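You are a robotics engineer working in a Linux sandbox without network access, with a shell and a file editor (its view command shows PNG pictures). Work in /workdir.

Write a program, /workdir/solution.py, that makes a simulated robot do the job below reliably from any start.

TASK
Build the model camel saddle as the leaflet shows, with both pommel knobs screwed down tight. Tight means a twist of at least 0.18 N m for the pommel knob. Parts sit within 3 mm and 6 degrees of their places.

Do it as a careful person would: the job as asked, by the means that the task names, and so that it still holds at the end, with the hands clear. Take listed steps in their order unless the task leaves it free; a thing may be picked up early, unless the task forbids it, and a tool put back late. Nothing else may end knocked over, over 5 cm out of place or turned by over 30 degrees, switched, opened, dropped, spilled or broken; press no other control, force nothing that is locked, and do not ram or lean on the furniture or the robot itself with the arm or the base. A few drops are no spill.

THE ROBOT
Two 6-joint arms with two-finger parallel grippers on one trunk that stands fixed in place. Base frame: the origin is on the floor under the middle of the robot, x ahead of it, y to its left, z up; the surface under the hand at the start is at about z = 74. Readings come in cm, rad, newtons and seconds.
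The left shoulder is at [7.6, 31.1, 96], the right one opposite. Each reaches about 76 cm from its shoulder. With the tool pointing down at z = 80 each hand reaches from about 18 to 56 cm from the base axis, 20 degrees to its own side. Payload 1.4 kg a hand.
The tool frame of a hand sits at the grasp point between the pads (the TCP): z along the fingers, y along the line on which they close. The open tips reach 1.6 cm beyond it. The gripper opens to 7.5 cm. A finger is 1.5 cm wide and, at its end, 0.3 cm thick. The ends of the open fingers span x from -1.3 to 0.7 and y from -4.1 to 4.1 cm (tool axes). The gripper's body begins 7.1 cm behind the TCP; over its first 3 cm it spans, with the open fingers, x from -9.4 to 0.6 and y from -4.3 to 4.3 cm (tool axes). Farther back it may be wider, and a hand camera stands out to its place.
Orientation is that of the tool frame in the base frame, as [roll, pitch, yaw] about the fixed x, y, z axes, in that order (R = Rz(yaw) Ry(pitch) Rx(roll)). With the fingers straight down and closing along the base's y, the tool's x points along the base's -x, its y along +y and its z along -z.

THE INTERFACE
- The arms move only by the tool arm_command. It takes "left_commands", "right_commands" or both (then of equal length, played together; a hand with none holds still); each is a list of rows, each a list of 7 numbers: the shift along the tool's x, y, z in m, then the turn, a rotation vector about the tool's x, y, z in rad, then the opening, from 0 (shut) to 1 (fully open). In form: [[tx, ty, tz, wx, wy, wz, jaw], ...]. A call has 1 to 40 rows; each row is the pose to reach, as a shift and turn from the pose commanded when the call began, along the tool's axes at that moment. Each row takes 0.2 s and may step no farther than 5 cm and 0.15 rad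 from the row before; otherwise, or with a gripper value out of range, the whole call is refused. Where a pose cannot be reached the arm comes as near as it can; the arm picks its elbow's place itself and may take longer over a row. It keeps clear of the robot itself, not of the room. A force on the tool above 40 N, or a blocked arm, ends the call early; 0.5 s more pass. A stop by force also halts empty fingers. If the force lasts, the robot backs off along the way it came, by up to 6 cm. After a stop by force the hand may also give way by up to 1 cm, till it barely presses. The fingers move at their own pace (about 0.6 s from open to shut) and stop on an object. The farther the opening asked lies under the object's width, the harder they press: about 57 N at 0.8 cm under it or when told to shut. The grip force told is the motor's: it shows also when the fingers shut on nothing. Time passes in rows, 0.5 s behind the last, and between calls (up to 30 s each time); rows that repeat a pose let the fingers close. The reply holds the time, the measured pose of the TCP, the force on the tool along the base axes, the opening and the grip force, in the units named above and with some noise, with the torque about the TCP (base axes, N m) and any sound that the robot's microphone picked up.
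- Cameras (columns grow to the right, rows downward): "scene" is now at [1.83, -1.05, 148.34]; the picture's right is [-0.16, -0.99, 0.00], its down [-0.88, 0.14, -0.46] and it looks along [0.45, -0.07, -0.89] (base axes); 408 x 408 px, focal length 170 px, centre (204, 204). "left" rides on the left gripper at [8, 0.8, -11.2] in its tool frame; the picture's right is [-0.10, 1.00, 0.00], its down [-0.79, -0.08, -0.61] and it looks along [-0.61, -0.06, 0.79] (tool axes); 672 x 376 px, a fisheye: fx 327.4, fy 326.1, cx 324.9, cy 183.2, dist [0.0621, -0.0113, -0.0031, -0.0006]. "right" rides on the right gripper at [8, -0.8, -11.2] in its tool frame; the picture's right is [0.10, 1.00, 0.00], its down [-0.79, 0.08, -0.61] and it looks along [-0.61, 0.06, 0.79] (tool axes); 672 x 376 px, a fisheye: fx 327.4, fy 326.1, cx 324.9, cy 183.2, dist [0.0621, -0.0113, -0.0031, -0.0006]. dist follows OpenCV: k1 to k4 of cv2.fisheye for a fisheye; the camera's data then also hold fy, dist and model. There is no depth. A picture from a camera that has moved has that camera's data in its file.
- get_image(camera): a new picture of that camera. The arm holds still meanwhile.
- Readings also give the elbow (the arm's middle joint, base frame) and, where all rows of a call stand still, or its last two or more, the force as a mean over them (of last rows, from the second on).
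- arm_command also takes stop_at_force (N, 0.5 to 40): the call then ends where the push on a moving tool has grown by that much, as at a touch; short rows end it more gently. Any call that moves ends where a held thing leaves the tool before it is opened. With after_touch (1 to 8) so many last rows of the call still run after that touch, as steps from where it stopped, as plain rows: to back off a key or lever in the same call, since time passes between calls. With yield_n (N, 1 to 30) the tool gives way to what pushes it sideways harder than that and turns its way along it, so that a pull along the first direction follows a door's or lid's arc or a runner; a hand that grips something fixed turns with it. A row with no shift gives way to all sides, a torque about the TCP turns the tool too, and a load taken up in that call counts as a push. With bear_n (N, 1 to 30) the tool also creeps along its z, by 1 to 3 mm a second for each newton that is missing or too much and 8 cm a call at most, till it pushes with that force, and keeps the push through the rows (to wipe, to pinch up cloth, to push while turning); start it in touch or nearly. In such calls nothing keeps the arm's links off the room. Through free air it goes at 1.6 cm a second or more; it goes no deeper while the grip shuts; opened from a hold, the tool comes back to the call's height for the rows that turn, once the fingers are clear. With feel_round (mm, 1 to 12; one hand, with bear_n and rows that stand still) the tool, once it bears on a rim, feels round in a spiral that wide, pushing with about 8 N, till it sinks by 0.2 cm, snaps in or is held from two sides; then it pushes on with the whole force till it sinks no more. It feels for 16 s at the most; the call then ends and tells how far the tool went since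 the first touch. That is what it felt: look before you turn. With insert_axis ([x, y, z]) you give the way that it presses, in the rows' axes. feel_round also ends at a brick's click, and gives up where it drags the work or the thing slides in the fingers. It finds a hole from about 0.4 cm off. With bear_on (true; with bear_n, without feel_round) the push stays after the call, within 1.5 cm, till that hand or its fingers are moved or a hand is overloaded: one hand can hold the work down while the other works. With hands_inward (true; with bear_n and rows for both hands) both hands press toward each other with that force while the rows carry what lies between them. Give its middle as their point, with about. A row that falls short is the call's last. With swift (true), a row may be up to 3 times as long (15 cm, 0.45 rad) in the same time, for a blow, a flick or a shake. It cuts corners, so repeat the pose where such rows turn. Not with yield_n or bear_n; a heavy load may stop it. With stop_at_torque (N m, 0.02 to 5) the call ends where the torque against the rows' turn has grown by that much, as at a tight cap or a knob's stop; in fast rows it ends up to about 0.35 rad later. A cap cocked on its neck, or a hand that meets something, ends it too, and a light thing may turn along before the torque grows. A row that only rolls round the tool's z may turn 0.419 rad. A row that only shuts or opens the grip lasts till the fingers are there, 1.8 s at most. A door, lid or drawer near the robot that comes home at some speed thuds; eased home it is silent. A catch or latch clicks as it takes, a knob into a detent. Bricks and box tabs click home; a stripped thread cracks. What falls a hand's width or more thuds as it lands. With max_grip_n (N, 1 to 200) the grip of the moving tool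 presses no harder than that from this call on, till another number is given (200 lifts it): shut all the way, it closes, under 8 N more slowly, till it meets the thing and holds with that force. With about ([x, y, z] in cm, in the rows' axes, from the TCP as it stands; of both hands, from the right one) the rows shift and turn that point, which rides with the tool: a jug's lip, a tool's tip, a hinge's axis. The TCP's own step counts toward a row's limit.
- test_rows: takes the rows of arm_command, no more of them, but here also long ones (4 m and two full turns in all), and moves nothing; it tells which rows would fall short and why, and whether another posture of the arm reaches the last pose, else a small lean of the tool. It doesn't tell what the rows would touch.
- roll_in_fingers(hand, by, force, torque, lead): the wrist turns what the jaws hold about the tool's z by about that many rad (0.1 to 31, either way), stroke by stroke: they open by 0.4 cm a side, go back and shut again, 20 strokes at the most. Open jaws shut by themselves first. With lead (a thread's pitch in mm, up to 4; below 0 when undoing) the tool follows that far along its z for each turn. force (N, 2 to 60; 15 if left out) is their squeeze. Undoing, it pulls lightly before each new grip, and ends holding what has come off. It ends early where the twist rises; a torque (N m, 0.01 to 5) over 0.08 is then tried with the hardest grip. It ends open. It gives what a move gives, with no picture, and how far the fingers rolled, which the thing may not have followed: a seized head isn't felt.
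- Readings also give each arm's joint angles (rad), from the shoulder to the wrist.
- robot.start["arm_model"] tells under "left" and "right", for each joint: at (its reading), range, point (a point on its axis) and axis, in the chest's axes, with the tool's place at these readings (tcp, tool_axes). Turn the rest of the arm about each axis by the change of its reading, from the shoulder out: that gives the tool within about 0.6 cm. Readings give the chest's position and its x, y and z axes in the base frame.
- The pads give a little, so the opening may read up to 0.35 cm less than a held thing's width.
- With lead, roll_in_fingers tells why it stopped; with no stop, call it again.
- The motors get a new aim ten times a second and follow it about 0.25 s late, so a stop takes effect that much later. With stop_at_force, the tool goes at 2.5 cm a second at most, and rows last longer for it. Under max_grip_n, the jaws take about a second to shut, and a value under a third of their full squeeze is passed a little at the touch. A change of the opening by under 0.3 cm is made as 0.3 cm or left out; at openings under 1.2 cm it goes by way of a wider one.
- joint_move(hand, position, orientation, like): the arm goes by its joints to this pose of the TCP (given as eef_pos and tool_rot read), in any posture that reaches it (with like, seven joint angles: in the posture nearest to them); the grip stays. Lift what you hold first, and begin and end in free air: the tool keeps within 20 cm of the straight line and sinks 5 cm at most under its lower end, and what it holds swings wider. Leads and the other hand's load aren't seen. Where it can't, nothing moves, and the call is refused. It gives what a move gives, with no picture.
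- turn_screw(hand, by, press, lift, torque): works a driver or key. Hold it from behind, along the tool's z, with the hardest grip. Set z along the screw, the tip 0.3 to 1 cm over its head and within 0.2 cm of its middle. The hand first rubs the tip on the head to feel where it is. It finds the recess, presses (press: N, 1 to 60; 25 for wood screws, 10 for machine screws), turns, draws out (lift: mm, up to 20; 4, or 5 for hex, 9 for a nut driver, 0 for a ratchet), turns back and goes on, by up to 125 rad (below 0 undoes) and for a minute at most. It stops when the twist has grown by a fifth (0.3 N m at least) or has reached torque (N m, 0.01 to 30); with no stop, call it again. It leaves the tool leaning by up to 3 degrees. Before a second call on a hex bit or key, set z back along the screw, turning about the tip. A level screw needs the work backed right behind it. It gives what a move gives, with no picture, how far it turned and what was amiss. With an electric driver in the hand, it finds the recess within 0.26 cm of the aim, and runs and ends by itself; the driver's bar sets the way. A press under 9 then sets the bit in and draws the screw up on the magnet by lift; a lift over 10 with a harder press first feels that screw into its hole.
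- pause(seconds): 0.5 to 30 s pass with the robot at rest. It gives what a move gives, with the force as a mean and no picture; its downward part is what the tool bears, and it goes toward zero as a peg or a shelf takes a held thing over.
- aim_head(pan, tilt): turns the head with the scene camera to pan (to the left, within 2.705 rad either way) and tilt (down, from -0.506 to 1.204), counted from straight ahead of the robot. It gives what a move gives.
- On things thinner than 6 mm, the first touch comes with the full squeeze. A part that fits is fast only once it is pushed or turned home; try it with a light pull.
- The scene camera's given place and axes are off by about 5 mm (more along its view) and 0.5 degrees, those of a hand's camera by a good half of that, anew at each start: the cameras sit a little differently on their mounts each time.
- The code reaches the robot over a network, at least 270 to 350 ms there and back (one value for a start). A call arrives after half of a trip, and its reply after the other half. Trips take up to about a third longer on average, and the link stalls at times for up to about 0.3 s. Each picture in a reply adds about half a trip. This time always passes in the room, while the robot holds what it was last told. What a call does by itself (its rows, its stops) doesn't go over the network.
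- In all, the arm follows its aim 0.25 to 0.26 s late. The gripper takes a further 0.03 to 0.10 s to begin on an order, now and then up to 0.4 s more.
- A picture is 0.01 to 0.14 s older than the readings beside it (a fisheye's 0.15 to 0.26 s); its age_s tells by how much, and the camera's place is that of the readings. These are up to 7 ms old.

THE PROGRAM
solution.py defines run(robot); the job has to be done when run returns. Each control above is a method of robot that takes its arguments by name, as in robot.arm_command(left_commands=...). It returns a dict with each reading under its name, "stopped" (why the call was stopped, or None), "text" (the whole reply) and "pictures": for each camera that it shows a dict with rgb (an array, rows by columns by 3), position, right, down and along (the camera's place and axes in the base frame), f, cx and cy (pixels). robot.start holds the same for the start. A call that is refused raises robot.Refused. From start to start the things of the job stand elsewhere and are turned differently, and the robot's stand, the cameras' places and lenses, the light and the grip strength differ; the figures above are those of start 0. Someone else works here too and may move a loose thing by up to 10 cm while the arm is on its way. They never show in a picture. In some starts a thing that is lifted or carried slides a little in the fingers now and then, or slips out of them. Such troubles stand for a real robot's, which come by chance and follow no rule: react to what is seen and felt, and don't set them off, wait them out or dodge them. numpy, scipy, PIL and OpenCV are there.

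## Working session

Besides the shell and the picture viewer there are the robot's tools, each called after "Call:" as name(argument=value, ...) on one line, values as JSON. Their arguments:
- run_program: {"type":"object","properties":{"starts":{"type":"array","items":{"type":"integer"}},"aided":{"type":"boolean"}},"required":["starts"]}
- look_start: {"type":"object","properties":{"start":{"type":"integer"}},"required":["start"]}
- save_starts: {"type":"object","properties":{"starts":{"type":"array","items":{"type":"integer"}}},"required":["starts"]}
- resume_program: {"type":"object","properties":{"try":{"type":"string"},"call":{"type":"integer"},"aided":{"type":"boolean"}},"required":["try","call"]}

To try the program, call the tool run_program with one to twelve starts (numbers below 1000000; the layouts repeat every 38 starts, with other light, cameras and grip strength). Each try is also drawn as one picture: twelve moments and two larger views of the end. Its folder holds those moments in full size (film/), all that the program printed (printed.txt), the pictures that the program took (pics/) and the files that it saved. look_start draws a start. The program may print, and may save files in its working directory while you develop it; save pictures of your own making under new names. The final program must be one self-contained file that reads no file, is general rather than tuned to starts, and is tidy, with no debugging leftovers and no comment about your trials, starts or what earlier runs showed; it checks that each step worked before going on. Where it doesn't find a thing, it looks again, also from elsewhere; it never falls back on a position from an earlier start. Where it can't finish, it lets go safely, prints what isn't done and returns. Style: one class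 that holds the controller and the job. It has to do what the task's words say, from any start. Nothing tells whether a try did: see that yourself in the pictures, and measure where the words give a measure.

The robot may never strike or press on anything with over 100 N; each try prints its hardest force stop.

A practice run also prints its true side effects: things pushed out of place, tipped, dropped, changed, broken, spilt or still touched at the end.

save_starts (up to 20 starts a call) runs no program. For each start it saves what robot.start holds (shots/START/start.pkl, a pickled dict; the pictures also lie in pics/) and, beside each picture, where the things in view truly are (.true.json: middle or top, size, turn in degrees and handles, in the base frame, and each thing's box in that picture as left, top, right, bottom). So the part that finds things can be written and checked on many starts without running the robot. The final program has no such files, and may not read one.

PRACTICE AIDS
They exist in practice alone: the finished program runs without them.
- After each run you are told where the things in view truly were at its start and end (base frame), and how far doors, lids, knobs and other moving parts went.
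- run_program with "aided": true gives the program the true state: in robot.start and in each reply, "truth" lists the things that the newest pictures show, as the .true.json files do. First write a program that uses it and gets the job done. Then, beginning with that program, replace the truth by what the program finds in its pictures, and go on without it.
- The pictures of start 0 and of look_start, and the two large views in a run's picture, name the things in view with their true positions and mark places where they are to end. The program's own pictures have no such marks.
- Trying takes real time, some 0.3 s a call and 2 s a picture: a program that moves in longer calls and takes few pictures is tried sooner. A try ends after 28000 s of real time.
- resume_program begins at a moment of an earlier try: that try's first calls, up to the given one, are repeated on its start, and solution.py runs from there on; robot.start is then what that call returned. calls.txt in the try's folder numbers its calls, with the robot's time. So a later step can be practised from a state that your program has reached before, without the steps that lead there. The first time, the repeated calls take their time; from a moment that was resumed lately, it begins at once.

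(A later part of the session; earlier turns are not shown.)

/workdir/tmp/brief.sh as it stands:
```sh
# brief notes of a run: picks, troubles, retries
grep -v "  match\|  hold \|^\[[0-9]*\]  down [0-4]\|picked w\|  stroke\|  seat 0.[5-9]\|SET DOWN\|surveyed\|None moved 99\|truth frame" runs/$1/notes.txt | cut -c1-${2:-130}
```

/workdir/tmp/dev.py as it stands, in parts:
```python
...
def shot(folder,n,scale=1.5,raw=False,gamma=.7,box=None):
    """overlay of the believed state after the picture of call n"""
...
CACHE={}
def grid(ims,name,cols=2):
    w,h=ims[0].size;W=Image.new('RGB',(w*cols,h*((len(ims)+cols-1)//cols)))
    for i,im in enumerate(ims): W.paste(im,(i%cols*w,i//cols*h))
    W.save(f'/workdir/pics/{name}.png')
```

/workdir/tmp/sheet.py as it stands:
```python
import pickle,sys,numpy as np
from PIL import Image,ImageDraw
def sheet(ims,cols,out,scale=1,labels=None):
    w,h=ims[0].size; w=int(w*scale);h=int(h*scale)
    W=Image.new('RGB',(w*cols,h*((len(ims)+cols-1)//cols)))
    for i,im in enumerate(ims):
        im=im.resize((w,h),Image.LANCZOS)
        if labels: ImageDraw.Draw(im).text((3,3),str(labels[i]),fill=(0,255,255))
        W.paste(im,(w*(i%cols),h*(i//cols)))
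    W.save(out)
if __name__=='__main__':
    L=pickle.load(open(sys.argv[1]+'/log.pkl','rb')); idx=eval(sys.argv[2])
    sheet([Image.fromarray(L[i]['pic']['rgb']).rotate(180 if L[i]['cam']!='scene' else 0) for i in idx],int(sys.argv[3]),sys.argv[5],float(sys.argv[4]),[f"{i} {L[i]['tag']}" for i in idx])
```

```bash
cd /workdir && awk -F'[][]' '$2>=39 && $2<=150' runs/030_start430/notes.txt | cut -c1-220; ls runs/030_start430 runs/030_start430/pics | head -70 | tr '\n' ' '
```

```text
[39]   match r cam [-0.2 -0.4  0.4 -0.5 -0.  -0.2] frame:0.75/0.65n221d0.0 rchrack:0.86/0.82n111d0.0 icerack:0.77/0.77n293d0.0 knob:0.80/0.74n20d0.2 0.2s
[39] found collar [23.1 19.8] right moved 99 err 0.8
[39] found collar [23.6 26.8] right moved 99 err 0.7
[39] surveyed
[39] PICK l frame [42. 18.] at [0. 6.] pitch 0 yaw 0 cost 1.2
[45]   match l cam [ 0.1  0.1  0.1 -0.1  0.1 -0.2] frame:0.83/0.79n374d0.1 rchrack:0.83/0.81n352d0.1 seat:0.52/0.43n295d0.1 knob:0.90/0.87n21d0.0 knob:0.93/0.91n24d0.1 0.2s
[47]   match l cam [-0.1  0.  -0.   0.1 -0.2  0.2] frame:0.82/0.79n369d0.0 rchrack:0.85/0.85n289d0.0 seat!!:0.50/0.37n325d0.0 knob:0.90/0.87n19d0.0 0.2s
[49]   match l cam [-0.  -0.  -0.   0.   0.1  0. ] frame:0.81/0.79n357d0.0 rchrack:0.85/0.84n276d0.0 seat:0.52/0.38n313d0.0 knob:0.89/0.84n17d0.0 0.1s
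[51]   match l cam [-0.   0.   0.  -0.   0.1  0.1] frame:0.79/0.74n341d0.0 rchrack:0.85/0.85n238d0.0 seat:0.53/0.39n292d0.0 knob:0.89/0.85n13d0.0 0.1s
[53]   match l cam [ 0. -0. -0. -0. -0. -0.] frame:0.79/0.76n318d0.0 rchrack:0.86/0.85n205d0.0 seat!!:0.52/0.36n274d0.0 knob:0.90/0.86n11d0.0 0.2s
[55]   match l cam [-0.  -0.   0.  -0.1  0.   0. ] frame:0.78/0.74n301d0.0 rchrack:0.86/0.84n193d0.0 seat!!:0.51/0.36n262d0.0 knob:0.91/0.88n9d0.0 0.1s
[55]  down 0 more; miss [-0.    0.03 -0.19] [0.15 0.25 0.12] 
[59]   hold frame 0.74 0.68 n267 c1 [-0.03 -0.02  0.01 -0.2  -0.02 -0.1 ] true-believed [ 0.01  0.   -0.15] yaw 0.5 tilt 0/0.0
[59]  picked w 3.19 error [ 0.61 -0.12 -0.18 -0.02  2.14  2.95]
[59] SET DOWN [29.  3. 74.] -90
[62]   match l cam [ 0.5 -0.   0.2  0.7  0.  -0.2] seat:0.52/0.44n448d0.1 knob:0.90/0.86n27d0.0 knob:0.92/0.89n34d0.0 0.5s
[62]   hold frame 0.57 0.52 n257 c0 [ 0.01 -0.01 -0.04  0.1  -0.27  0.03] true-believed [0.1  0.2  0.05] yaw -0.4 tilt 0/0.5
[67]   match l cam [-0.   0.1  0.1  0.2  0.   0.1] frame!!:0.54/0.37n358d0.0 seat:0.54/0.48n426d0.0 knob:0.90/0.87n26d0.0 knob:0.91/0.90n33d0.1 1.0s
[67]   match l cam [ 0.  0.  0. -0.  0.  0.] frame!!:0.54/0.37n359d0.0 0.2s
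[67] PICK r side lattice [ 38. -19.] at [-1.5  0. ] pitch 0 yaw 0 cost 0.2
[73]   match r cam [ 0.  -0.2 -0.1 -0.3 -0.1  0.2] frame:0.55/0.44n117d0.2 icerack:0.74/0.71n371d0.1 seat!!:0.30/0.10n89d0.0 knob:0.94/0.93n33d0.1 knob:0.92/0.90n33d0.1 0.2s
[75]   match r cam [ 0.1 -0.1  0.  -0.1 -0.1 -0.1] frame:0.65/0.49n106d0.1 icerack:0.75/0.70n356d0.0 seat!!:0.31/0.10n111d0.0 knob:0.89/0.85n23d0.0 knob:0.92/0.91n41d0.0 0.8s
[77]   match r cam [ 0.   0.   0.  -0.  -0.  -0.1] frame:0.62/0.50n102d0.0 icerack:0.73/0.67n366d0.0 seat!!:0.30/0.09n101d0.0 knob:0.88/0.86n22d0.0 knob:0.90/0.89n41d0.0 0.2s
[79]   match r cam [ 0.   0.   0.   0.  -0.1  0. ] frame:0.60/0.49n92d0.0 icerack:0.75/0.65n370d0.0 seat!!:0.32/0.10n91d0.0 knob:0.89/0.85n12d0.0 knob:0.89/0.88n43d0.0 0.2s
[81]   match r cam [-0. -0. -0. -0.  0.  0.] frame:0.63/0.51n82d0.0 icerack:0.75/0.69n371d0.0 seat!!:0.33/0.11n81d0.0 knob:0.90/0.90n44d0.0 0.2s
[83]   match r cam [-0.   0.   0.   0.1 -0.  -0.1] frame:0.64/0.54n77d0.0 icerack:0.76/0.72n372d0.0 seat!!:0.32/0.10n74d0.0 knob:0.91/0.89n44d0.0 0.2s
[85]   match r cam [-0.  0. -0.  0.  0. -0.] frame:0.61/0.52n79d0.0 icerack:0.75/0.70n393d0.0 seat!!:0.32/0.09n84d0.0 knob:0.91/0.89n44d0.0 0.2s
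[85]  down 1 more; miss [ 0.01 -0.02 -0.09] [-0.02  0.08  0.4 ] 
[88]   hold side lattice 0.67 0.59 n43 c2 [ 0.04  0.02  0.13  0.15 -0.36 -0.05] true-believed [-0.09  0.12 -0.09] yaw -0.3 tilt 1/0.5
[88]  picked w 1.21 error [ 0.25  0.15 -0.22  2.41 -0.27  1.07]
[90]   match r cam [ 0.2  0.1  0.1  0.2  0.1 -0.1] frame!!:0.35/0.33n248d0.0 rchrack:0.83/0.76n151d0.1 seat:0.63/0.55n273d0.2 0.7s
[90]   match r cam [ 0. -0.  0.  0.  0.  0.] frame!!:0.35/0.33n247d0.0 0.1s
[90] TROUBLE look:1137 < approach:1433 < insert:1541 < insert:2055 < deliver:1589
[92]   match r cam [ 0.  -0.   0.   0.  -0.  -0.1] rchrack:0.83/0.76n151d0.0 seat:0.62/0.55n273d0.0 0.1s
[96] found frame [29.4  3.3] None moved 0.3 err 0.3
[96] surveyed
[99]   match r cam [ 0.2 -0.3  0.4 -0.1 -0.4 -0.3] frame:0.78/0.62n250d0.6 seat:0.55/0.41n386d0.1 collar:0.97/0.96n10d0.3 0.1s
[99]   hold side lattice 0.80 0.80 n51 c0 [-0.01  0.    0.01  0.08  0.04  0.  ] true-believed [ 0.06 -0.05  0.14] yaw 0.7 tilt 0/0.5
[101]   match r cam [-0.2 -0.   0.   0.2  0.1  0.1] frame:0.78/0.58n256d0.0 seat:0.51/0.42n451d0.1 collar:0.83/0.72n13d0.0 0.6s
[101]   hold side lattice 0.71 0.65 n44 c0 [-0.01 -0.01  0.02  0.    0.08  0.04] true-believed [0.01 0.06 0.1 ] yaw 0.1 tilt 0/0.5
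[103]   match r cam [ 0.  -0.   0.   0.  -0.  -0.1] frame:0.72/0.56n274d0.0 seat:0.51/0.41n454d0.0 collar:0.89/0.85n15d0.0 0.1s
[103]   hold side lattice 0.64 0.53 n48 c0 [-0.02  0.01  0.01 -0.    0.1  -0.11] true-believed [0.04 0.04 0.16] yaw 0.2 tilt 1/0.3
[105]   match r cam [-0.  0.  0.  0.  0.  0.] frame:0.79/0.60n257d0.0 seat:0.50/0.41n454d0.0 collar:0.94/0.90n11d0.0 0.1s
[105]   hold side lattice 0.71 0.66 n58 c3 [-0.05  0.    0.07 -0.17  0.32 -0.31] true-believed [-0.02  0.02  0.05] yaw 0.1 tilt 1/0.2
[107]   match r cam [ 0.  0.  0. -0. -0. -0.] frame:0.74/0.59n279d0.0 seat:0.49/0.42n451d0.0 collar:0.91/0.85n11d0.0 0.1s
[107]   hold side lattice 0.64 0.55 n59 c0 [-0.03 -0.    0.01 -0.07  0.21 -0.1 ] true-believed [0.01 0.05 0.15] yaw 0.7 tilt 1/0.2
[109]   match r cam [-0.   0.  -0.  -0.1  0.   0. ] frame:0.74/0.61n277d0.0 seat:0.50/0.43n449d0.0 collar:0.93/0.91n11d0.0 0.1s
[109]   hold side lattice 0.64 0.53 n48 c0 [-0.02  0.02  0.    0.05  0.19 -0.11] true-believed [-0.03  0.04  0.12] yaw 0.8 tilt 1/0.3
[109]  down 0 more; miss [-0.04  0.02  0.14] [0.22 0.15 0.25] true-believed [-0.03  0.04  0.12] yaw 0.8 tilt 1/0.3
[111]   match r cam [-0.   0.1 -0.   0.   0.  -0.1] frame:0.73/0.59n277d0.0 seat:0.53/0.46n439d0.0 collar:0.91/0.87n12d0.0 0.1s
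[111]   hold side lattice 0.72 0.63 n44 c0 [-0.03  0.01  0.01  0.03  0.22 -0.06] true-believed [0.04 0.08 0.07] yaw 0.0 tilt 0/0.3
[115]   match r cam [-0.4 -0.  -0.   0.1 -0.2 -0.1] frame!!:0.11/0.07n275d0.0 seat:0.79/0.74n384d2.0 collar!!:0.34/0.01n10d0.0 0.8s
[115]   match r cam [ 0. -0.  0. -0.  0. -0.] frame!!:0.22/0.04n244d0.0 0.1s
[115] TROUBLE look:1137 < approach:1433 < insert:1541 < insert:2055 < deliver:1589
[117]   match r cam [-0.   0.  -0.   0.   0.1  0. ] seat:0.80/0.75n385d0.0 collar!!:0.38/0.05n10d0.0 0.1s
[129]   match l cam [ 0.1  0.3  0.2 -0.4  0.1 -0.2] rchrack:0.85/0.85n297d0.2 icerack:0.75/0.74n180d0.4 seat:0.80/0.79n129d0.3 knob:0.83/0.80n12d0.4 0.1s
[132]   match l cam [-0.1  0.  -0.  -0.  -0.5  0.2] icerack:0.76/0.73n119d0.0 seat:0.77/0.74n182d0.0 knob:0.82/0.79n15d0.3 knob:0.91/0.91n17d0.0 collar:0.72/0.70n21d0.2 collar:0.60/0.53n21d0.2 0.1s
[132] TROUBLE survey:1291 < survey:2033
[134]   match l cam [ 0.  0. -0.  0. -0. -0.] icerack:0.76/0.73n119d0.0 seat:0.77/0.74n182d0.0 knob:0.85/0.82n15d0.0 knob:0.91/0.91n17d0.0 collar:0.71/0.68n21d0.0 collar:0.57/0.50n21d0.0 0.1s
[144]   match l cam [-0.2  0.   0.  -0.1  0.3 -0.2] rchrack:0.89/0.85n54d0.0 icerack:0.74/0.71n52d0.0 seat:0.82/0.80n218d0.0 knob:0.85/0.80n13d0.0 knob:0.90/0.89n19d0.0 collar:0.61/0.49n10d0.1 collar:0.48/0.40n20d0.1 0.1
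[146]   send left 1 miss [-0.24 -0.11  0.08  0.02  0.   -0.07] F [-0.9, 1.9, -0.6] w 0.0 {'heard': 'thud, thud'}
[147]   match l cam [ 0.1  0.1  0.2  0.4 -0.1  0.2] icerack:0.76/0.68n183d0.0 seat:0.85/0.84n284d0.1 knob:0.79/0.74n15d0.1 knob:0.87/0.87n24d0.0 0.1s
[150]   match l cam [-0.   0.  -0.1 -0.  -0.2 -0. ] rchrack:0.86/0.85n239d0.0 seat:0.82/0.79n67d0.0 0.1s
runs/030_start430: calls.txt film film.png log.pkl notes.txt pics printed.txt solution.py  runs/030_start430/pics: 000_left.json 000_left.png 000_right.json 000_right.png 000_scene.json 000_scene.png 005_scene.json 005_scene.png 009_left.json 009_left.png 011_left.json 011_left.png 015_left.json 015_left.png 022_right.json 022_right.png 024_right.json 024_right.png 028_right.json 028_right.png 032_right.json 032_right.png 039_left.json 039_left.png 043_left.json 043_left.png 051_right.json 051_right.png 059_left.json 059_left.png 061_left.json 061_left.png 064_left.json 064_left.png 066_left.json 066_left.png 068_left.json 068_left.png 071_left.json 071_left.png 075_left.json 075_left.png 079_left.json 079_left.png 085_left.json 085_left.png 093_right.json 093_right.png 095_right.json 095_right.png 097_right.json 097_right.png 099_right.json 099_right.png 102_right.json 102_right.png 104_right.json 104_right.png 106_right.json 
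```

```bash
cd /workdir && cat > tmp/v1.py <<'E'
exec(open('/workdir/tmp/dev.py').read())
F='/workdir/runs/030_start430'
grid([shot(F,n,1.2) for n in (67,90,111,115)],'a430')
L,P=CACHE[F]
for p in P:
    if 60<p['n']<150:
        print(p['n'],p['cam'],[(t['name'][-7:],t['centre'],t['yaw'],t['tilt']) for t in p['truth'] or [] if t['name'] in('saddle frame','saddle seat')])
E
python3 tmp/v1.py; sed -n 108,122p runs/030_start430/calls.txt | cut -c1-200
```

```text
62 left [('e frame', [30.2, 3.2, 77.5], 90.0, 0), ('le seat', [48.0, 1.3, 75.3], -7.0, 0)]
67 left [('e frame', [29.7, 3.3, 75.8], 89.0, 5), ('le seat', [48.0, 1.3, 75.3], -7.0, 0)]
73 right [('e frame', [29.7, 3.3, 75.8], 89.0, 5), ('le seat', [48.0, 1.3, 75.3], -7.0, 0)]
75 right [('e frame', [29.7, 3.3, 75.8], 89.0, 5), ('le seat', [48.0, 1.3, 75.3], -7.0, 0)]
77 right [('e frame', [29.7, 3.3, 75.8], 89.0, 5), ('le seat', [48.0, 1.3, 75.3], -7.0, 0)]
79 right [('e frame', [29.7, 3.3, 75.8], 89.0, 5), ('le seat', [48.0, 1.3, 75.3], -7.0, 0)]
81 right [('e frame', [29.7, 3.3, 75.8], 89.0, 5), ('le seat', [48.0, 1.3, 75.3], -7.0, 0)]
83 right [('e frame', [29.7, 3.3, 75.8], 89.0, 5), ('le seat', [48.0, 1.3, 75.3], -7.0, 0)]
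85 right [('e frame', [29.7, 3.3, 75.8], 89.0, 5), ('le seat', [48.0, 1.3, 75.3], -7.0, 0)]
88 right [('e frame', [29.7, 3.3, 75.8], 89.0, 5), ('le seat', [48.0, 1.3, 75.3], -7.0, 0)]
90 right [('e frame', [29.7, 3.3, 75.8], 89.0, 5), ('le seat', [48.0, 1.3, 75.3], -7.0, 0)]
92 right [('e frame', [29.7, 3.3, 75.8], 89.0, 5), ('le seat', [48.0, 1.3, 75.3], -7.0, 0)]
96 scene [('e frame', [29.7, 3.3, 75.8], 89.0, 5), ('le seat', [48.0, 1.3, 75.3], -7.0, 0)]
99 right [('e frame', [29.7, 3.3, 75.8], 89.0, 5), ('le seat', [48.0, 1.3, 75.3], -7.0, 0)]
101 right [('e frame', [29.7, 3.3, 75.8], 89.0, 5), ('le seat', [48.0, 1.3, 75.3], -7.0, 0)]
103 right [('e frame', [29.7, 3.3, 75.8], 89.0, 5), ('le seat', [48.0, 1.3, 75.3], -7.0, 0)]
105 right [('e frame', [29.7, 3.3, 75.8], 89.0, 5), ('le seat', [48.0, 1.3, 75.3], -7.0, 0)]
107 right [('e frame', [29.7, 3.3, 75.8], 89.0, 5), ('le seat', [48.0, 1.3, 75.3], -7.0, 0)]
109 right [('e frame', [29.7, 3.3, 75.8], 89.0, 5), ('le seat', [48.0, 1.3, 75.3], -7.0, 0)]
111 right [('e frame', [29.7, 3.3, 75.8], 89.0, 5), ('le seat', [48.0, 1.3, 75.3], -7.0, 0)]
115 right [('e frame', [29.6, 0.3, 83.5], 89.0, 8), ('le seat', [48.0, 1.3, 75.3], -7.0, 0)]
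117 right [('e frame', [29.6, 0.3, 83.4], 89.0, 8), ('le seat', [48.0, 1.3, 75.3], -7.0, 0)]
121 scene [('e frame', [21.6, -57.3, 93.5], -70.0, 10), ('le seat', [48.0, 1.3, 75.3], -7.0, 0)]
123 scene [('e frame', [21.6, -57.3, 93.5], -70.0, 10), ('le seat', [48.0, 1.3, 75.3], -7.0, 0)]
125 scene [('e frame', [21.6, -57.3, 93.4], -70.0, 10), ('le seat', [48.0, 1.3, 75.3], -7.0, 0)]
129 left [('e frame', [21.6, -57.3, 93.2], -70.0, 11), ('le seat', [48.0, 1.3, 75.3], -7.0, 0)]
132 left [('e frame', [21.5, -57.3, 93.1], -70.0, 11), ('le seat', [48.0, 1.3, 75.3], -7.0, 0)]
134 left [('e frame', [21.5, -57.3, 93.0], -70.0, 11), ('le seat', [48.0, 1.3, 75.3], -7.0, 0)]
137 scene [('e frame', [21.5, -57.3, 92.7], -70.0, 11), ('le seat', [48.0, 1.3, 75.3], -7.0, 0)]
139 scene [('e frame', [21.5, -57.4, 92.6], -70.0, 11), ('le seat', [48.0, 1.3, 75.3], -7.0, 0)]
141 scene [('e frame', [21.4, -57.4, 92.4], -70.0, 11), ('le seat', [48.0, 1.3, 75.3], -7.0, 0)]
144 left [('e frame', [21.3, -57.3, 91.9], -70.0, 13), ('le seat', [48.0, 1.3, 75.3], -7.0, 0)]
147 left [('e frame', [-25.7, -79.5, 6.7], -176.0, 52), ('le seat', [48.0, 1.3, 75.3], -7.0, 0)]
108 252.2 s arm_command
109 252.5 s get_image
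110 256.1 s arm_command
111 256.4 s get_image
112 259.1 s arm_command
113 261.1 s arm_command
114 263.2 s arm_command
115 263.5 s get_image
116 266.4 s pause
117 266.7 s get_image
118 272.4 s arm_command
119 275.8 s arm_command
120 277.1 s aim_head
121 277.4 s get_image
122 279.2 s aim_head
```

View /workdir/pics/a430.png

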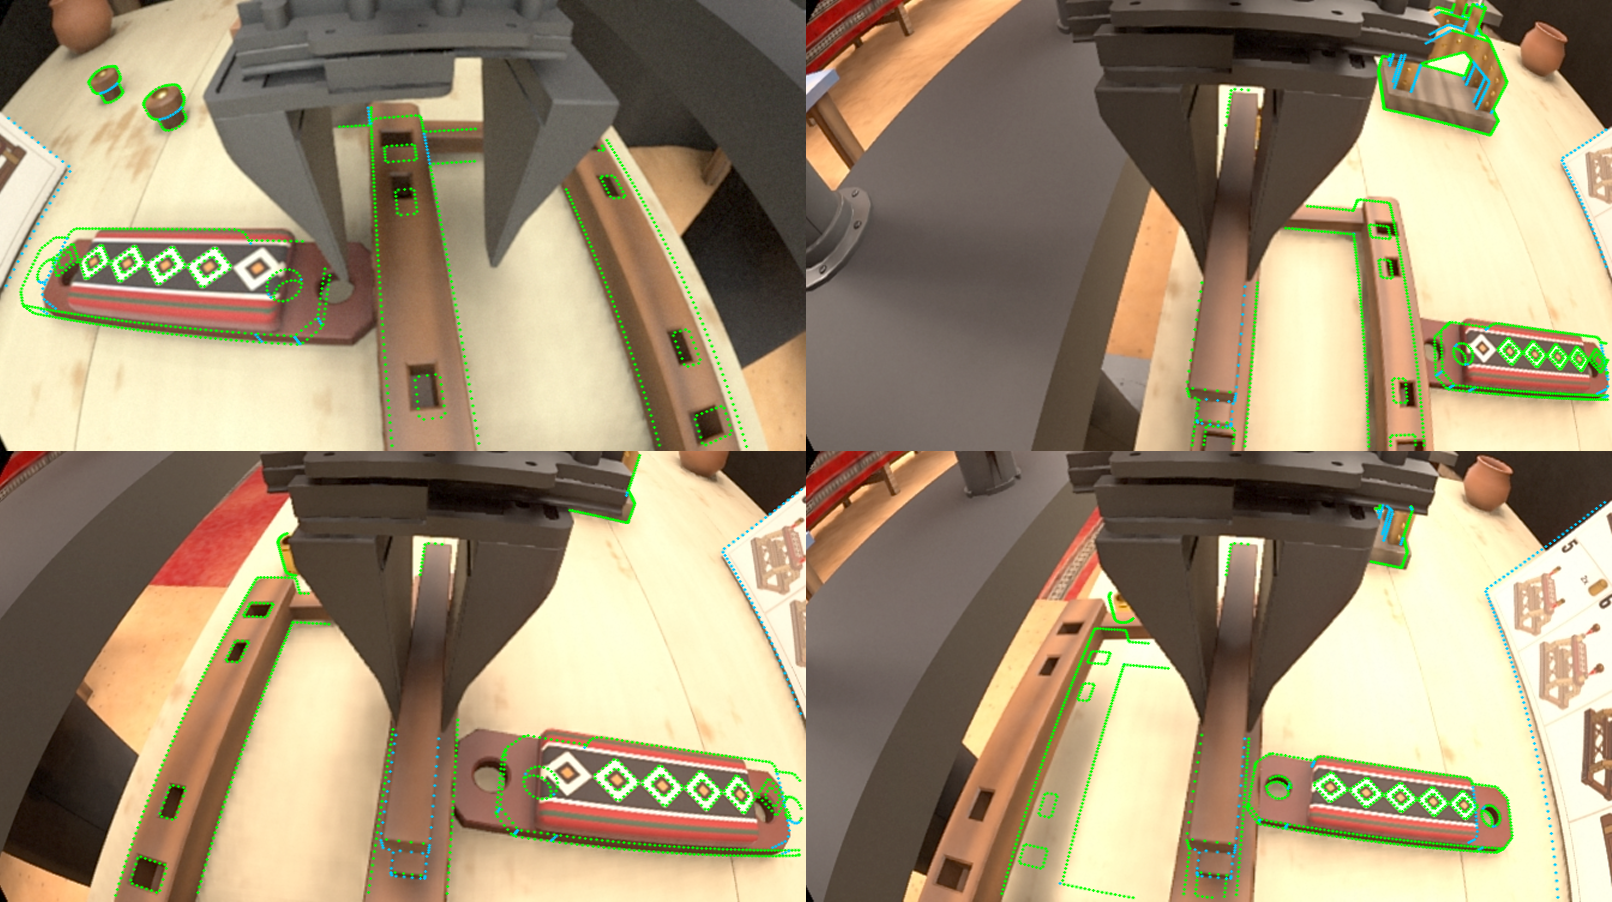

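```bash
cd /workdir && bash tmp/brief.sh 030_start438 170 | head -50; echo; bash tmp/brief.sh 030_start449 170 | head -50; echo;  bash tmp/brief.sh 030_start435 170 | head -40
```

```text
[13] calib l [-0.13 -0.01 -0.22] err [ 0.  -0.2 -0.1  1.2  0.1 -0.5]
[23] calib r [ 0.26 -0.26  0.33] err [ 0.1 -0.7 -0.2  1.2  0.6 -1. ]
[26] found knob [ 56.3 -31.6] right moved 99 err 0.4
[26] found collar [38.3 27. ] right moved 99 err 0.6
[26] found collar [28.3  9.9] right moved 99 err 0.5
[31] found knob [58.1 -3.1] left moved 99 err 0.3
[31] PICK r seat [ 28. -12.] at [-3.  0.] pitch 0 yaw 0 cost 1.3
[57] PICK l frame [44. 12.] at [0. 6.] pitch 0 yaw 180 cost 1.2
[86] PICK r side lattice [ 48. -15.] at [-1.5  0. ] pitch 0 yaw 0 cost 0.2
[126] PICK r side lattice [ 54. -15.] at [ 1.5 -0. ] pitch 0 yaw 180 cost 0.4
[180] INSERT tries 2 true-believed [-0.01  0.02  0.06] yaw 0.1 tilt 1/0.2
[180] PICK l arch [50. 41.] at [0. 0.] pitch 15 yaw 180 cost 0.6
[221] PICK l arch [53. 36.] at [0. 0.] pitch 30 yaw -125 cost 1.6
[345]   hold* arch 0.34 0.26 n132 c9 [ 0.96  1.42  0.01  4.96 -3.48  2.2 ] true-believed [-0.76 -0.61 -0.5 ] yaw 7.7 tilt 3/5.9
[367]  down 6 more; miss [ 0.1  -0.11  0.23] [-0.4  -0.3   0.02] true-believed [-0.26 -0.37 -0.3 ] yaw 6.0 tilt 3/0.5
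[405] TROUBLE insert:1547 < insert:2055 < deliver:1589
[415]   hold* arch 0.41 0.39 n118 c7 [ 0.69  1.07 -0.42  4.81 -3.32  1.26] true-believed [-0.28 -0.45 -0.29] yaw 5.7 tilt 1/4.2
[435]  down 6 more; miss [ 0.32 -0.06  0.25] [ 0.08 -0.7  -0.05] true-believed [-0.12 -0.23 -0.33] yaw 5.1 tilt 2/0.7
[484]  down 6 more; miss [0.16 0.05 0.14] [ 0.08 -0.51 -0.05] true-believed [-0.18  0.15 -0.32] yaw 6.1 tilt 3/0.5
[512]  down 6 more; miss [0.17 0.11 0.18] [ 0.14 -0.75  0.04] true-believed [-0.13  0.3  -0.35] yaw 6.0 tilt 3/0.8
[540]  down 6 more; miss [0.21 0.02 0.18] [ 0.24 -0.73 -0.02] true-believed [-0.06  0.33 -0.35] yaw 6.0 tilt 3/0.8
[568]  down 6 more; miss [ 0.21 -0.    0.2 ] [ 0.23 -0.58 -0.01] true-believed [-0.01  0.35 -0.37] yaw 6.0 tilt 4/0.6
[596]  down 6 more; miss [0.29 0.01 0.26] [ 0.3  -0.69 -0.1 ] true-believed [ 0.05  0.41 -0.43] yaw 6.1 tilt 3/0.8
[625]  down 6 more; miss [0.21 0.09 0.2 ] [ 0.16 -0.66 -0.04] true-believed [ 0.06  0.37 -0.37] yaw 6.0 tilt 4/0.7
[629] TROUBLE insert:1547 < insert:2055 < put_away:1608 < deliver:1584
[638]   hold* arch 0.47 0.46 n106 c6 [ 0.84  1.1  -0.51  4.63 -3.55  1.14] true-believed [-0.27 -0.   -0.46] yaw 5.2 tilt 4/5.4
[656]  down 6 more; miss [0.16 0.07 0.23] [ 0.05 -0.66 -0.12] true-believed [-0.52  0.14 -0.4 ] yaw 5.1 tilt 1/0.7
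[658]   hold* arch 0.54 0.49 n91 c11 [ 0.83  1.05 -0.    3.39 -2.84  3.27] true-believed [-0.64  0.06 -0.26] yaw 3.1 tilt 1/2.1
[664]   hold* arch 0.67 0.63 n95 c4 [-0.51 -0.61 -0.4  -1.95  1.86  1.38] true-believed [-0.27  0.17 -0.35] yaw 1.0 tilt 1/0.6
[698]   seat 0.33 dz 0.50
[698] INSERT tries 3 true-believed [-0.52  0.14 -0.4 ] yaw 5.1 tilt 1/0.7
[698] PICK l arch [53. 36.] at [0. 0.] pitch 30 yaw -125 cost 2.3
[739] PICK r seat [ 37. -32.] at [-3.  0.] pitch 0 yaw 0 cost 0.7
[770]   hold* seat 0.64 0.63 n224 c4 [-0.17  0.    0.55  0.11 -4.17 -0.03] true-believed [ 3.04  0.04 -0.27] yaw -0.1 tilt 7/4.8
[778]   hold* seat 0.61 0.56 n171 c14 [  0.    -0.01   0.71  -0.02 -11.37   0.22] true-believed [ 3.07  0.03 -0.3 ] yaw -0.2 tilt 16/11.4
[802]   hold* seat 0.49 0.45 n212 c18 [  0.48   0.03   0.06   0.1  -12.11  -0.27] true-believed [ 2.73  0.   -0.15] yaw -0.0 tilt 8/6.0
[802] TROUBLE travel:1386 < approach:1440 < insert:1541 < insert:2055 < deliver:1589
[811] PICK r seat [ 36. -32.] at [-3.  0.] pitch 10 yaw 0 cost 1.0
[840]   hold* seat 0.67 0.59 n264 c5 [-0.01 -0.    0.42  0.03 -6.4   0.12] true-believed [ 2.98  0.01 -0.24] yaw -0.1 tilt 8/7.1
[848]   hold* seat 0.68 0.65 n191 c18 [ -0.1   -0.01   0.84   0.   -12.46  -0.1 ] true-believed [ 3.1   0.   -0.37] yaw 0.4 tilt 16/12.6
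[862]   hold* seat 0.61 0.59 n189 c3 [ 0.04 -0.01  0.3  -0.06 -5.49  0.14] true-believed [ 3.17  0.05 -0.35] yaw -0.1 tilt 9/4.8
[868]   hold* seat 0.51 0.45 n186 c8 [ 0.1   0.01  0.37 -0.03 -8.56  0.25] true-believed [ 2.99 -0.04 -0.12] yaw -0.4 tilt 16/8.9
[894]  down 6 more; miss [-0.06 -0.1   0.65] [ 0.08 -0.39 -0.09] true-believed [ 2.95  0.05 -0.13] yaw 0.1 tilt 7/0.4
[920]  down 5 more; miss [-0.04 -0.05  0.46] [ 0.48  0.   -0.07] true-believed [ 2.9  -0.03 -0.08] yaw -0.9 tilt 7/0.5
[948]  down 6 more; miss [-0.01  0.    0.52] [ 0.62 -0.53 -0.08] true-believed [ 2.99 -0.   -0.15] yaw -0.9 tilt 7/0.8
[976]  down 6 more; miss [0.1  0.04 0.54] [ 0.75 -1.02 -0.11] true-believed [ 2.96  0.02 -0.18] yaw 0.1 tilt 7/1.3
[1005]  down 6 more; miss [-0.05 -0.12  0.68] [ 0.28 -0.38 -0.12] true-believed [ 3.01 -0.04 -0.18] yaw -0.9 tilt 7/0.5
[1033] TROUBLE insert:1547 < insert:2055 < deliver:1589
[1034] TROUBLE put_away:1614 < deliver:1584
[1035] TROUBLE put_away:1614 < deliver:1584

[12] calib l [ 0.23 -0.11 -0.09] err [ 0.4  0.6 -0.1 -2.3 -1.1 -3.2]
[23] calib r [0.17 0.06 0.04] err [ 0.1  0.3  0.2 -0.1  4.   2.6]
[26] found knob [41.7 -4.4] right moved 99 err 0.7
[26] found knob [ 36.  -19.6] right moved 99 err 0.7
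[26] found collar [30.1  8.4] right moved 99 err 1.0
[33] found collar [64.9 30. ] left moved 99 err 0.9
[33] PICK r knob [42. -4.] at [0. 0.] pitch 0 yaw 23 cost 0.4
[60] PICK r knob [ 36. -19.] at [0. 0.] pitch 0 yaw 23 cost 0.4
[83] PICK l frame [52.  9.] at [0. 6.] pitch 20 yaw 0 cost 1.9
[113] PICK r side lattice [ 58. -21.] at [-1.5  0. ] pitch 20 yaw 0 cost 0.6
[134]   hold* side lattice 0.67 0.66 n65 c8 [-0.04  0.05 -1.54  0.09 -0.81 -0.01] true-believed [-0.14  0.09  0.1 ] yaw 0.2 tilt 0/0.7
[153] PICK r side lattice [ 64. -23.] at [-1.5  0. ] pitch 40 yaw 0 cost 1.6
[190] PICK l arch [42. 33.] at [0. 0.] pitch 15 yaw 0 cost 0.5
[233] PICK r arch [42. 26.] at [0. 0.] pitch 55 yaw -30 cost 2.2
[296]   hold* arch 0.77 0.72 n94 c7 [-1.61  0.97  0.19  3.96  6.76 -0.9 ] true-believed [0.23 0.09 0.05] yaw -1.4 tilt 3/2.1
[311]   hold* arch 0.83 0.82 n99 c6 [-0.93  0.56  0.04  2.5   4.49 -1.95] true-believed [0.3  0.05 0.07] yaw -2.6 tilt 2/2.8
[330]   hold* arch 0.66 0.51 n82 c4 [-0.89  0.52  0.13  2.39  4.4  -1.06] true-believed [0.1  0.26 0.  ] yaw -8.5 tilt 3/3.1
[370]   hold* arch 0.62 0.49 n73 c2 [-0.94  0.48  0.06  1.97  3.98 -0.49] true-believed [-0.16  0.08  0.17] yaw -10.2 tilt 2/0.6
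[373]   hold* arch 0.64 0.45 n72 c1 [ 0.35 -0.15 -0.17 -0.44 -1.07 -0.82] true-believed [-0.24 -0.02 -0.13] yaw -10.6 tilt 1/1.2
[398]   hold* arch 0.63 0.44 n68 c1 [-0.21  0.12 -0.33  0.47  0.93 -0.26] true-believed [-0.37  0.1  -0.  ] yaw -10.9 tilt 0/0.6
[404]   hold* arch 0.64 0.44 n68 c2 [-0.62  0.34  0.04  1.36  2.64 -0.77] true-believed [-0.37  0.07  0.13] yaw -11.3 tilt 3/1.4
[405] TROUBLE insert:1547 < insert:2055 < deliver:1589
[435]  down 6 more; miss [0.14 0.13 0.55] [ 0.9  -0.38 -0.02] true-believed [-0.72  0.32 -0.81] yaw -10.0 tilt 1/1.0
[437]   hold* arch 0.52 0.38 n67 c1 [-0.66  0.32  0.07  1.    2.11 -0.19] true-believed [-0.88  0.28 -0.81] yaw -13.7 tilt 4/1.1
[440] TROUBLE move:991 < insert:1544 < insert:2055 < put_away:1608 < deliver:1584
[455]  BLOCKED -1 more; miss [0.06 0.09 0.81] [ 0.94 -0.67 -0.01] true-believed [-1.18  0.42 -1.16] yaw -13.0 tilt 6/1.2
[481]  down 6 more; miss [0.13 0.15 0.66] [ 1.18 -0.67 -0.1 ] true-believed [-1.16  0.48 -1.01] yaw -11.9 tilt 6/1.4
[483]   hold* arch 0.42 0.35 n69 c3 [-1.16  0.53  0.13  2.21  4.83  0.11] true-believed [-1.03  0.54 -1.05] yaw -11.8 tilt 7/0.9
[486] TROUBLE move:991 < insert:1544 < insert:2055 < put_away:1608 < deliver:1584
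[501]  BLOCKED -1 more; miss [0.04 0.2  1.02] [ 1.47 -0.87  0.09] true-believed [-1.34  0.53 -1.26] yaw -12.1 tilt 6/1.7
[514]  BLOCKED -1 more; miss [0.07 0.11 1.02] [ 1.48 -0.88 -0.06] true-believed [-1.35  0.56 -1.26] yaw -12.0 tilt 6/1.7
[528]  BLOCKED -1 more; miss [0.15 0.2  1.01] [ 1.52 -0.92 -0.11] true-believed [-1.3   0.62 -1.34] yaw -10.9 tilt 6/1.8
[542]  BLOCKED -1 more; miss [0.06 0.24 1.1 ] [ 1.7  -1.    0.09] true-believed [-1.36  0.49 -1.34] yaw -11.1 tilt 6/2.0
[547]   hold* arch 0.41 0.29 n76 c4 [-1.26  0.56  0.19  2.41  5.33 -0.09] true-believed [-1.18  0.67 -1.61] yaw -9.9 tilt 11/3.7
[554]  BLOCKED -2 more; miss [0.03 0.13 1.35] [ 1.68 -1.03 -0.14] true-believed [-1.38  0.65 -1.58] yaw -9.9 tilt 6/2.0
[564]  BLOCKED -2 more; miss [0.05 0.12 1.35] [ 1.54 -0.75  0.09] true-believed [-1.36  0.84 -1.58] yaw -10.1 tilt 7/1.7
[567]   hold* arch 0.40 0.26 n76 c2 [-0.71  0.28  0.11  1.3   3.08 -0.52] true-believed [-1.32  0.55 -1.84] yaw -9.5 tilt 10/3.6
[574]  BLOCKED -2 more; miss [-0.07  0.14  1.54] [ 1.95 -1.15  0.23] true-believed [-1.42  0.73 -1.66] yaw -9.3 tilt 5/2.3
[584]  BLOCKED -2 more; miss [0.03 0.01 1.5 ] [ 1.34 -0.63  0.11] true-believed [-1.22  0.84 -1.74] yaw -9.1 tilt 6/1.5
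[585] TROUBLE insert:1547 < insert:2055 < put_away:1608 < deliver:1584
[599]  BLOCKED -2 more; miss [0.06 0.12 1.58] [ 1.86 -0.88  0.14] true-believed [-1.39  0.86 -1.8 ] yaw -9.2 tilt 6/2.1
[602]   hold* arch 0.43 0.25 n72 c7 [-1.1   0.44 -0.59  1.01  2.53  0.76] true-believed [-0.79  0.31 -1.17] yaw -9.5 tilt 10/3.5
[613]  BLOCKED 0 more; miss [0.03 0.07 0.81] [ 1.19 -0.54 -0.2 ] true-believed [-0.8   0.44 -1.16] yaw -9.8 tilt 6/1.3
[616] TROUBLE move:991 < insert:1544 < insert:2055 < put_away:1608 < deliver:1584
[632]  BLOCKED -1 more; miss [0.05 0.03 0.87] [ 1.23 -0.73  0.01] true-believed [-0.76  0.39 -1.22] yaw -10.0 tilt 6/1.4
[645]  BLOCKED -1 more; miss [0.13 0.03 0.87] [ 1.34 -0.69 -0.17] true-believed [-0.78  0.45 -1.21] yaw -9.8 tilt 5/1.5
[658]  BLOCKED -1 more; miss [0.08 0.09 0.84] [ 1.11 -0.89 -0.03] true-believed [-0.86  0.42 -1.18] yaw -9.0 tilt 6/1.4
[672]  BLOCKED -1 more; miss [0.06 0.06 0.88] [ 1.27 -0.86 -0.18] true-believed [-0.84  0.43 -1.12] yaw -9.8 tilt 6/1.5
[685]  BLOCKED -1 more; miss [0.   0.12 1.03] [ 1.51 -0.77  0.33] true-believed [-0.75  0.55 -1.27] yaw -9.3 tilt 5/1.7
[689]   hold* arch 0.47 0.26 n72 c0 [-0.36  0.18  0.03  0.68  1.42  0.25] true-believed [-0.8   0.27 -1.36] yaw -9.8 tilt 7/0.7

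[12] calib l [-0.1  -0.14  0.16] err [ 0.3 -0.6 -0.3  0.7  0.9  1.8]
[22] calib r [-0.01 -0.07  0.06] err [ 0.  -0.9  0.   0.2 -0.1  0.3]
[25] found knob [39.7 -8. ] right moved 99 err 0.6
[30] found collar [30.6 42.5] left moved 99 err 0.6
[35] found knob [ 59.9 -11.2] right moved 99 err 0.6
[47] found collar [21.9 44.9] left moved 99 err 0.6
[47] PICK l frame [39. 14.] at [ 0. -6.] pitch 0 yaw 0 cost 1.2
[75] PICK r side lattice [ 48. -10.] at [-1.5  0. ] pitch 10 yaw 0 cost 0.3
[100]   hold* side lattice 0.77 0.76 n73 c2 [-0.34 -0.02 -0.39 -0.05  2.23 -0.27] true-believed [ 0.01  0.01 -0.22] yaw 0.1 tilt 3/2.6
[121] PICK r side lattice [ 54. -10.] at [-1.5  0. ] pitch 30 yaw 0 cost 0.9
[156] PICK l arch [44. 37.] at [0. 0.] pitch 0 yaw 0 cost 0.2
[196] PICK l arch [45. 43.] at [0. 0.] pitch 0 yaw 0 cost 0.4
[238] PICK l seat [ 29. -17.] at [ 3. -0.] pitch 10 yaw 180 cost 1.1
[278] PICK l collar [31. 43.] at [0. 0.] pitch 0 yaw 23 cost 0.8
[317] PICK l collar [22. 45.] at [0. 0.] pitch 0 yaw 45 cost 1.3
[336]   hold* collar 0.88 0.75 n29 c1 [-0.18 -0.19  0.32 -0.01 -0.01 -0.  ] true-believed [ 0.23  0.1  -0.39] yaw 0.0 tilt 0/0.3
[355] PICK l knob [40. -8.] at [0. 0.] pitch 0 yaw 45 cost 0.4
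[633] PICK r knob [ 60. -11.] at [0. 0.] pitch 30 yaw 22 cost 1.3
[654] TROUBLE send:968 < send:1977 < travel:1397 < set_down:1506 < set_down:2052 < put_away:1613 < deliver:1584
[659] found knob [61.5 -7.6] right moved 3.2 err 0.5
[659] PICK r knob [62. -8.] at [0. 0.] pitch 30 yaw 22 cost 1.7
[677]   hold* knob 0.92 0.90 n36 c0 [ 0.03 -0.    0.36 -0.04 -0.01  0.  ] true-believed [-0.13 -0.03 -0.05] yaw -0.0 tilt 1/0.1
[684] PICK l knob [48.  8.] at [0. 0.] pitch 0 yaw -113 cost 0.1
```

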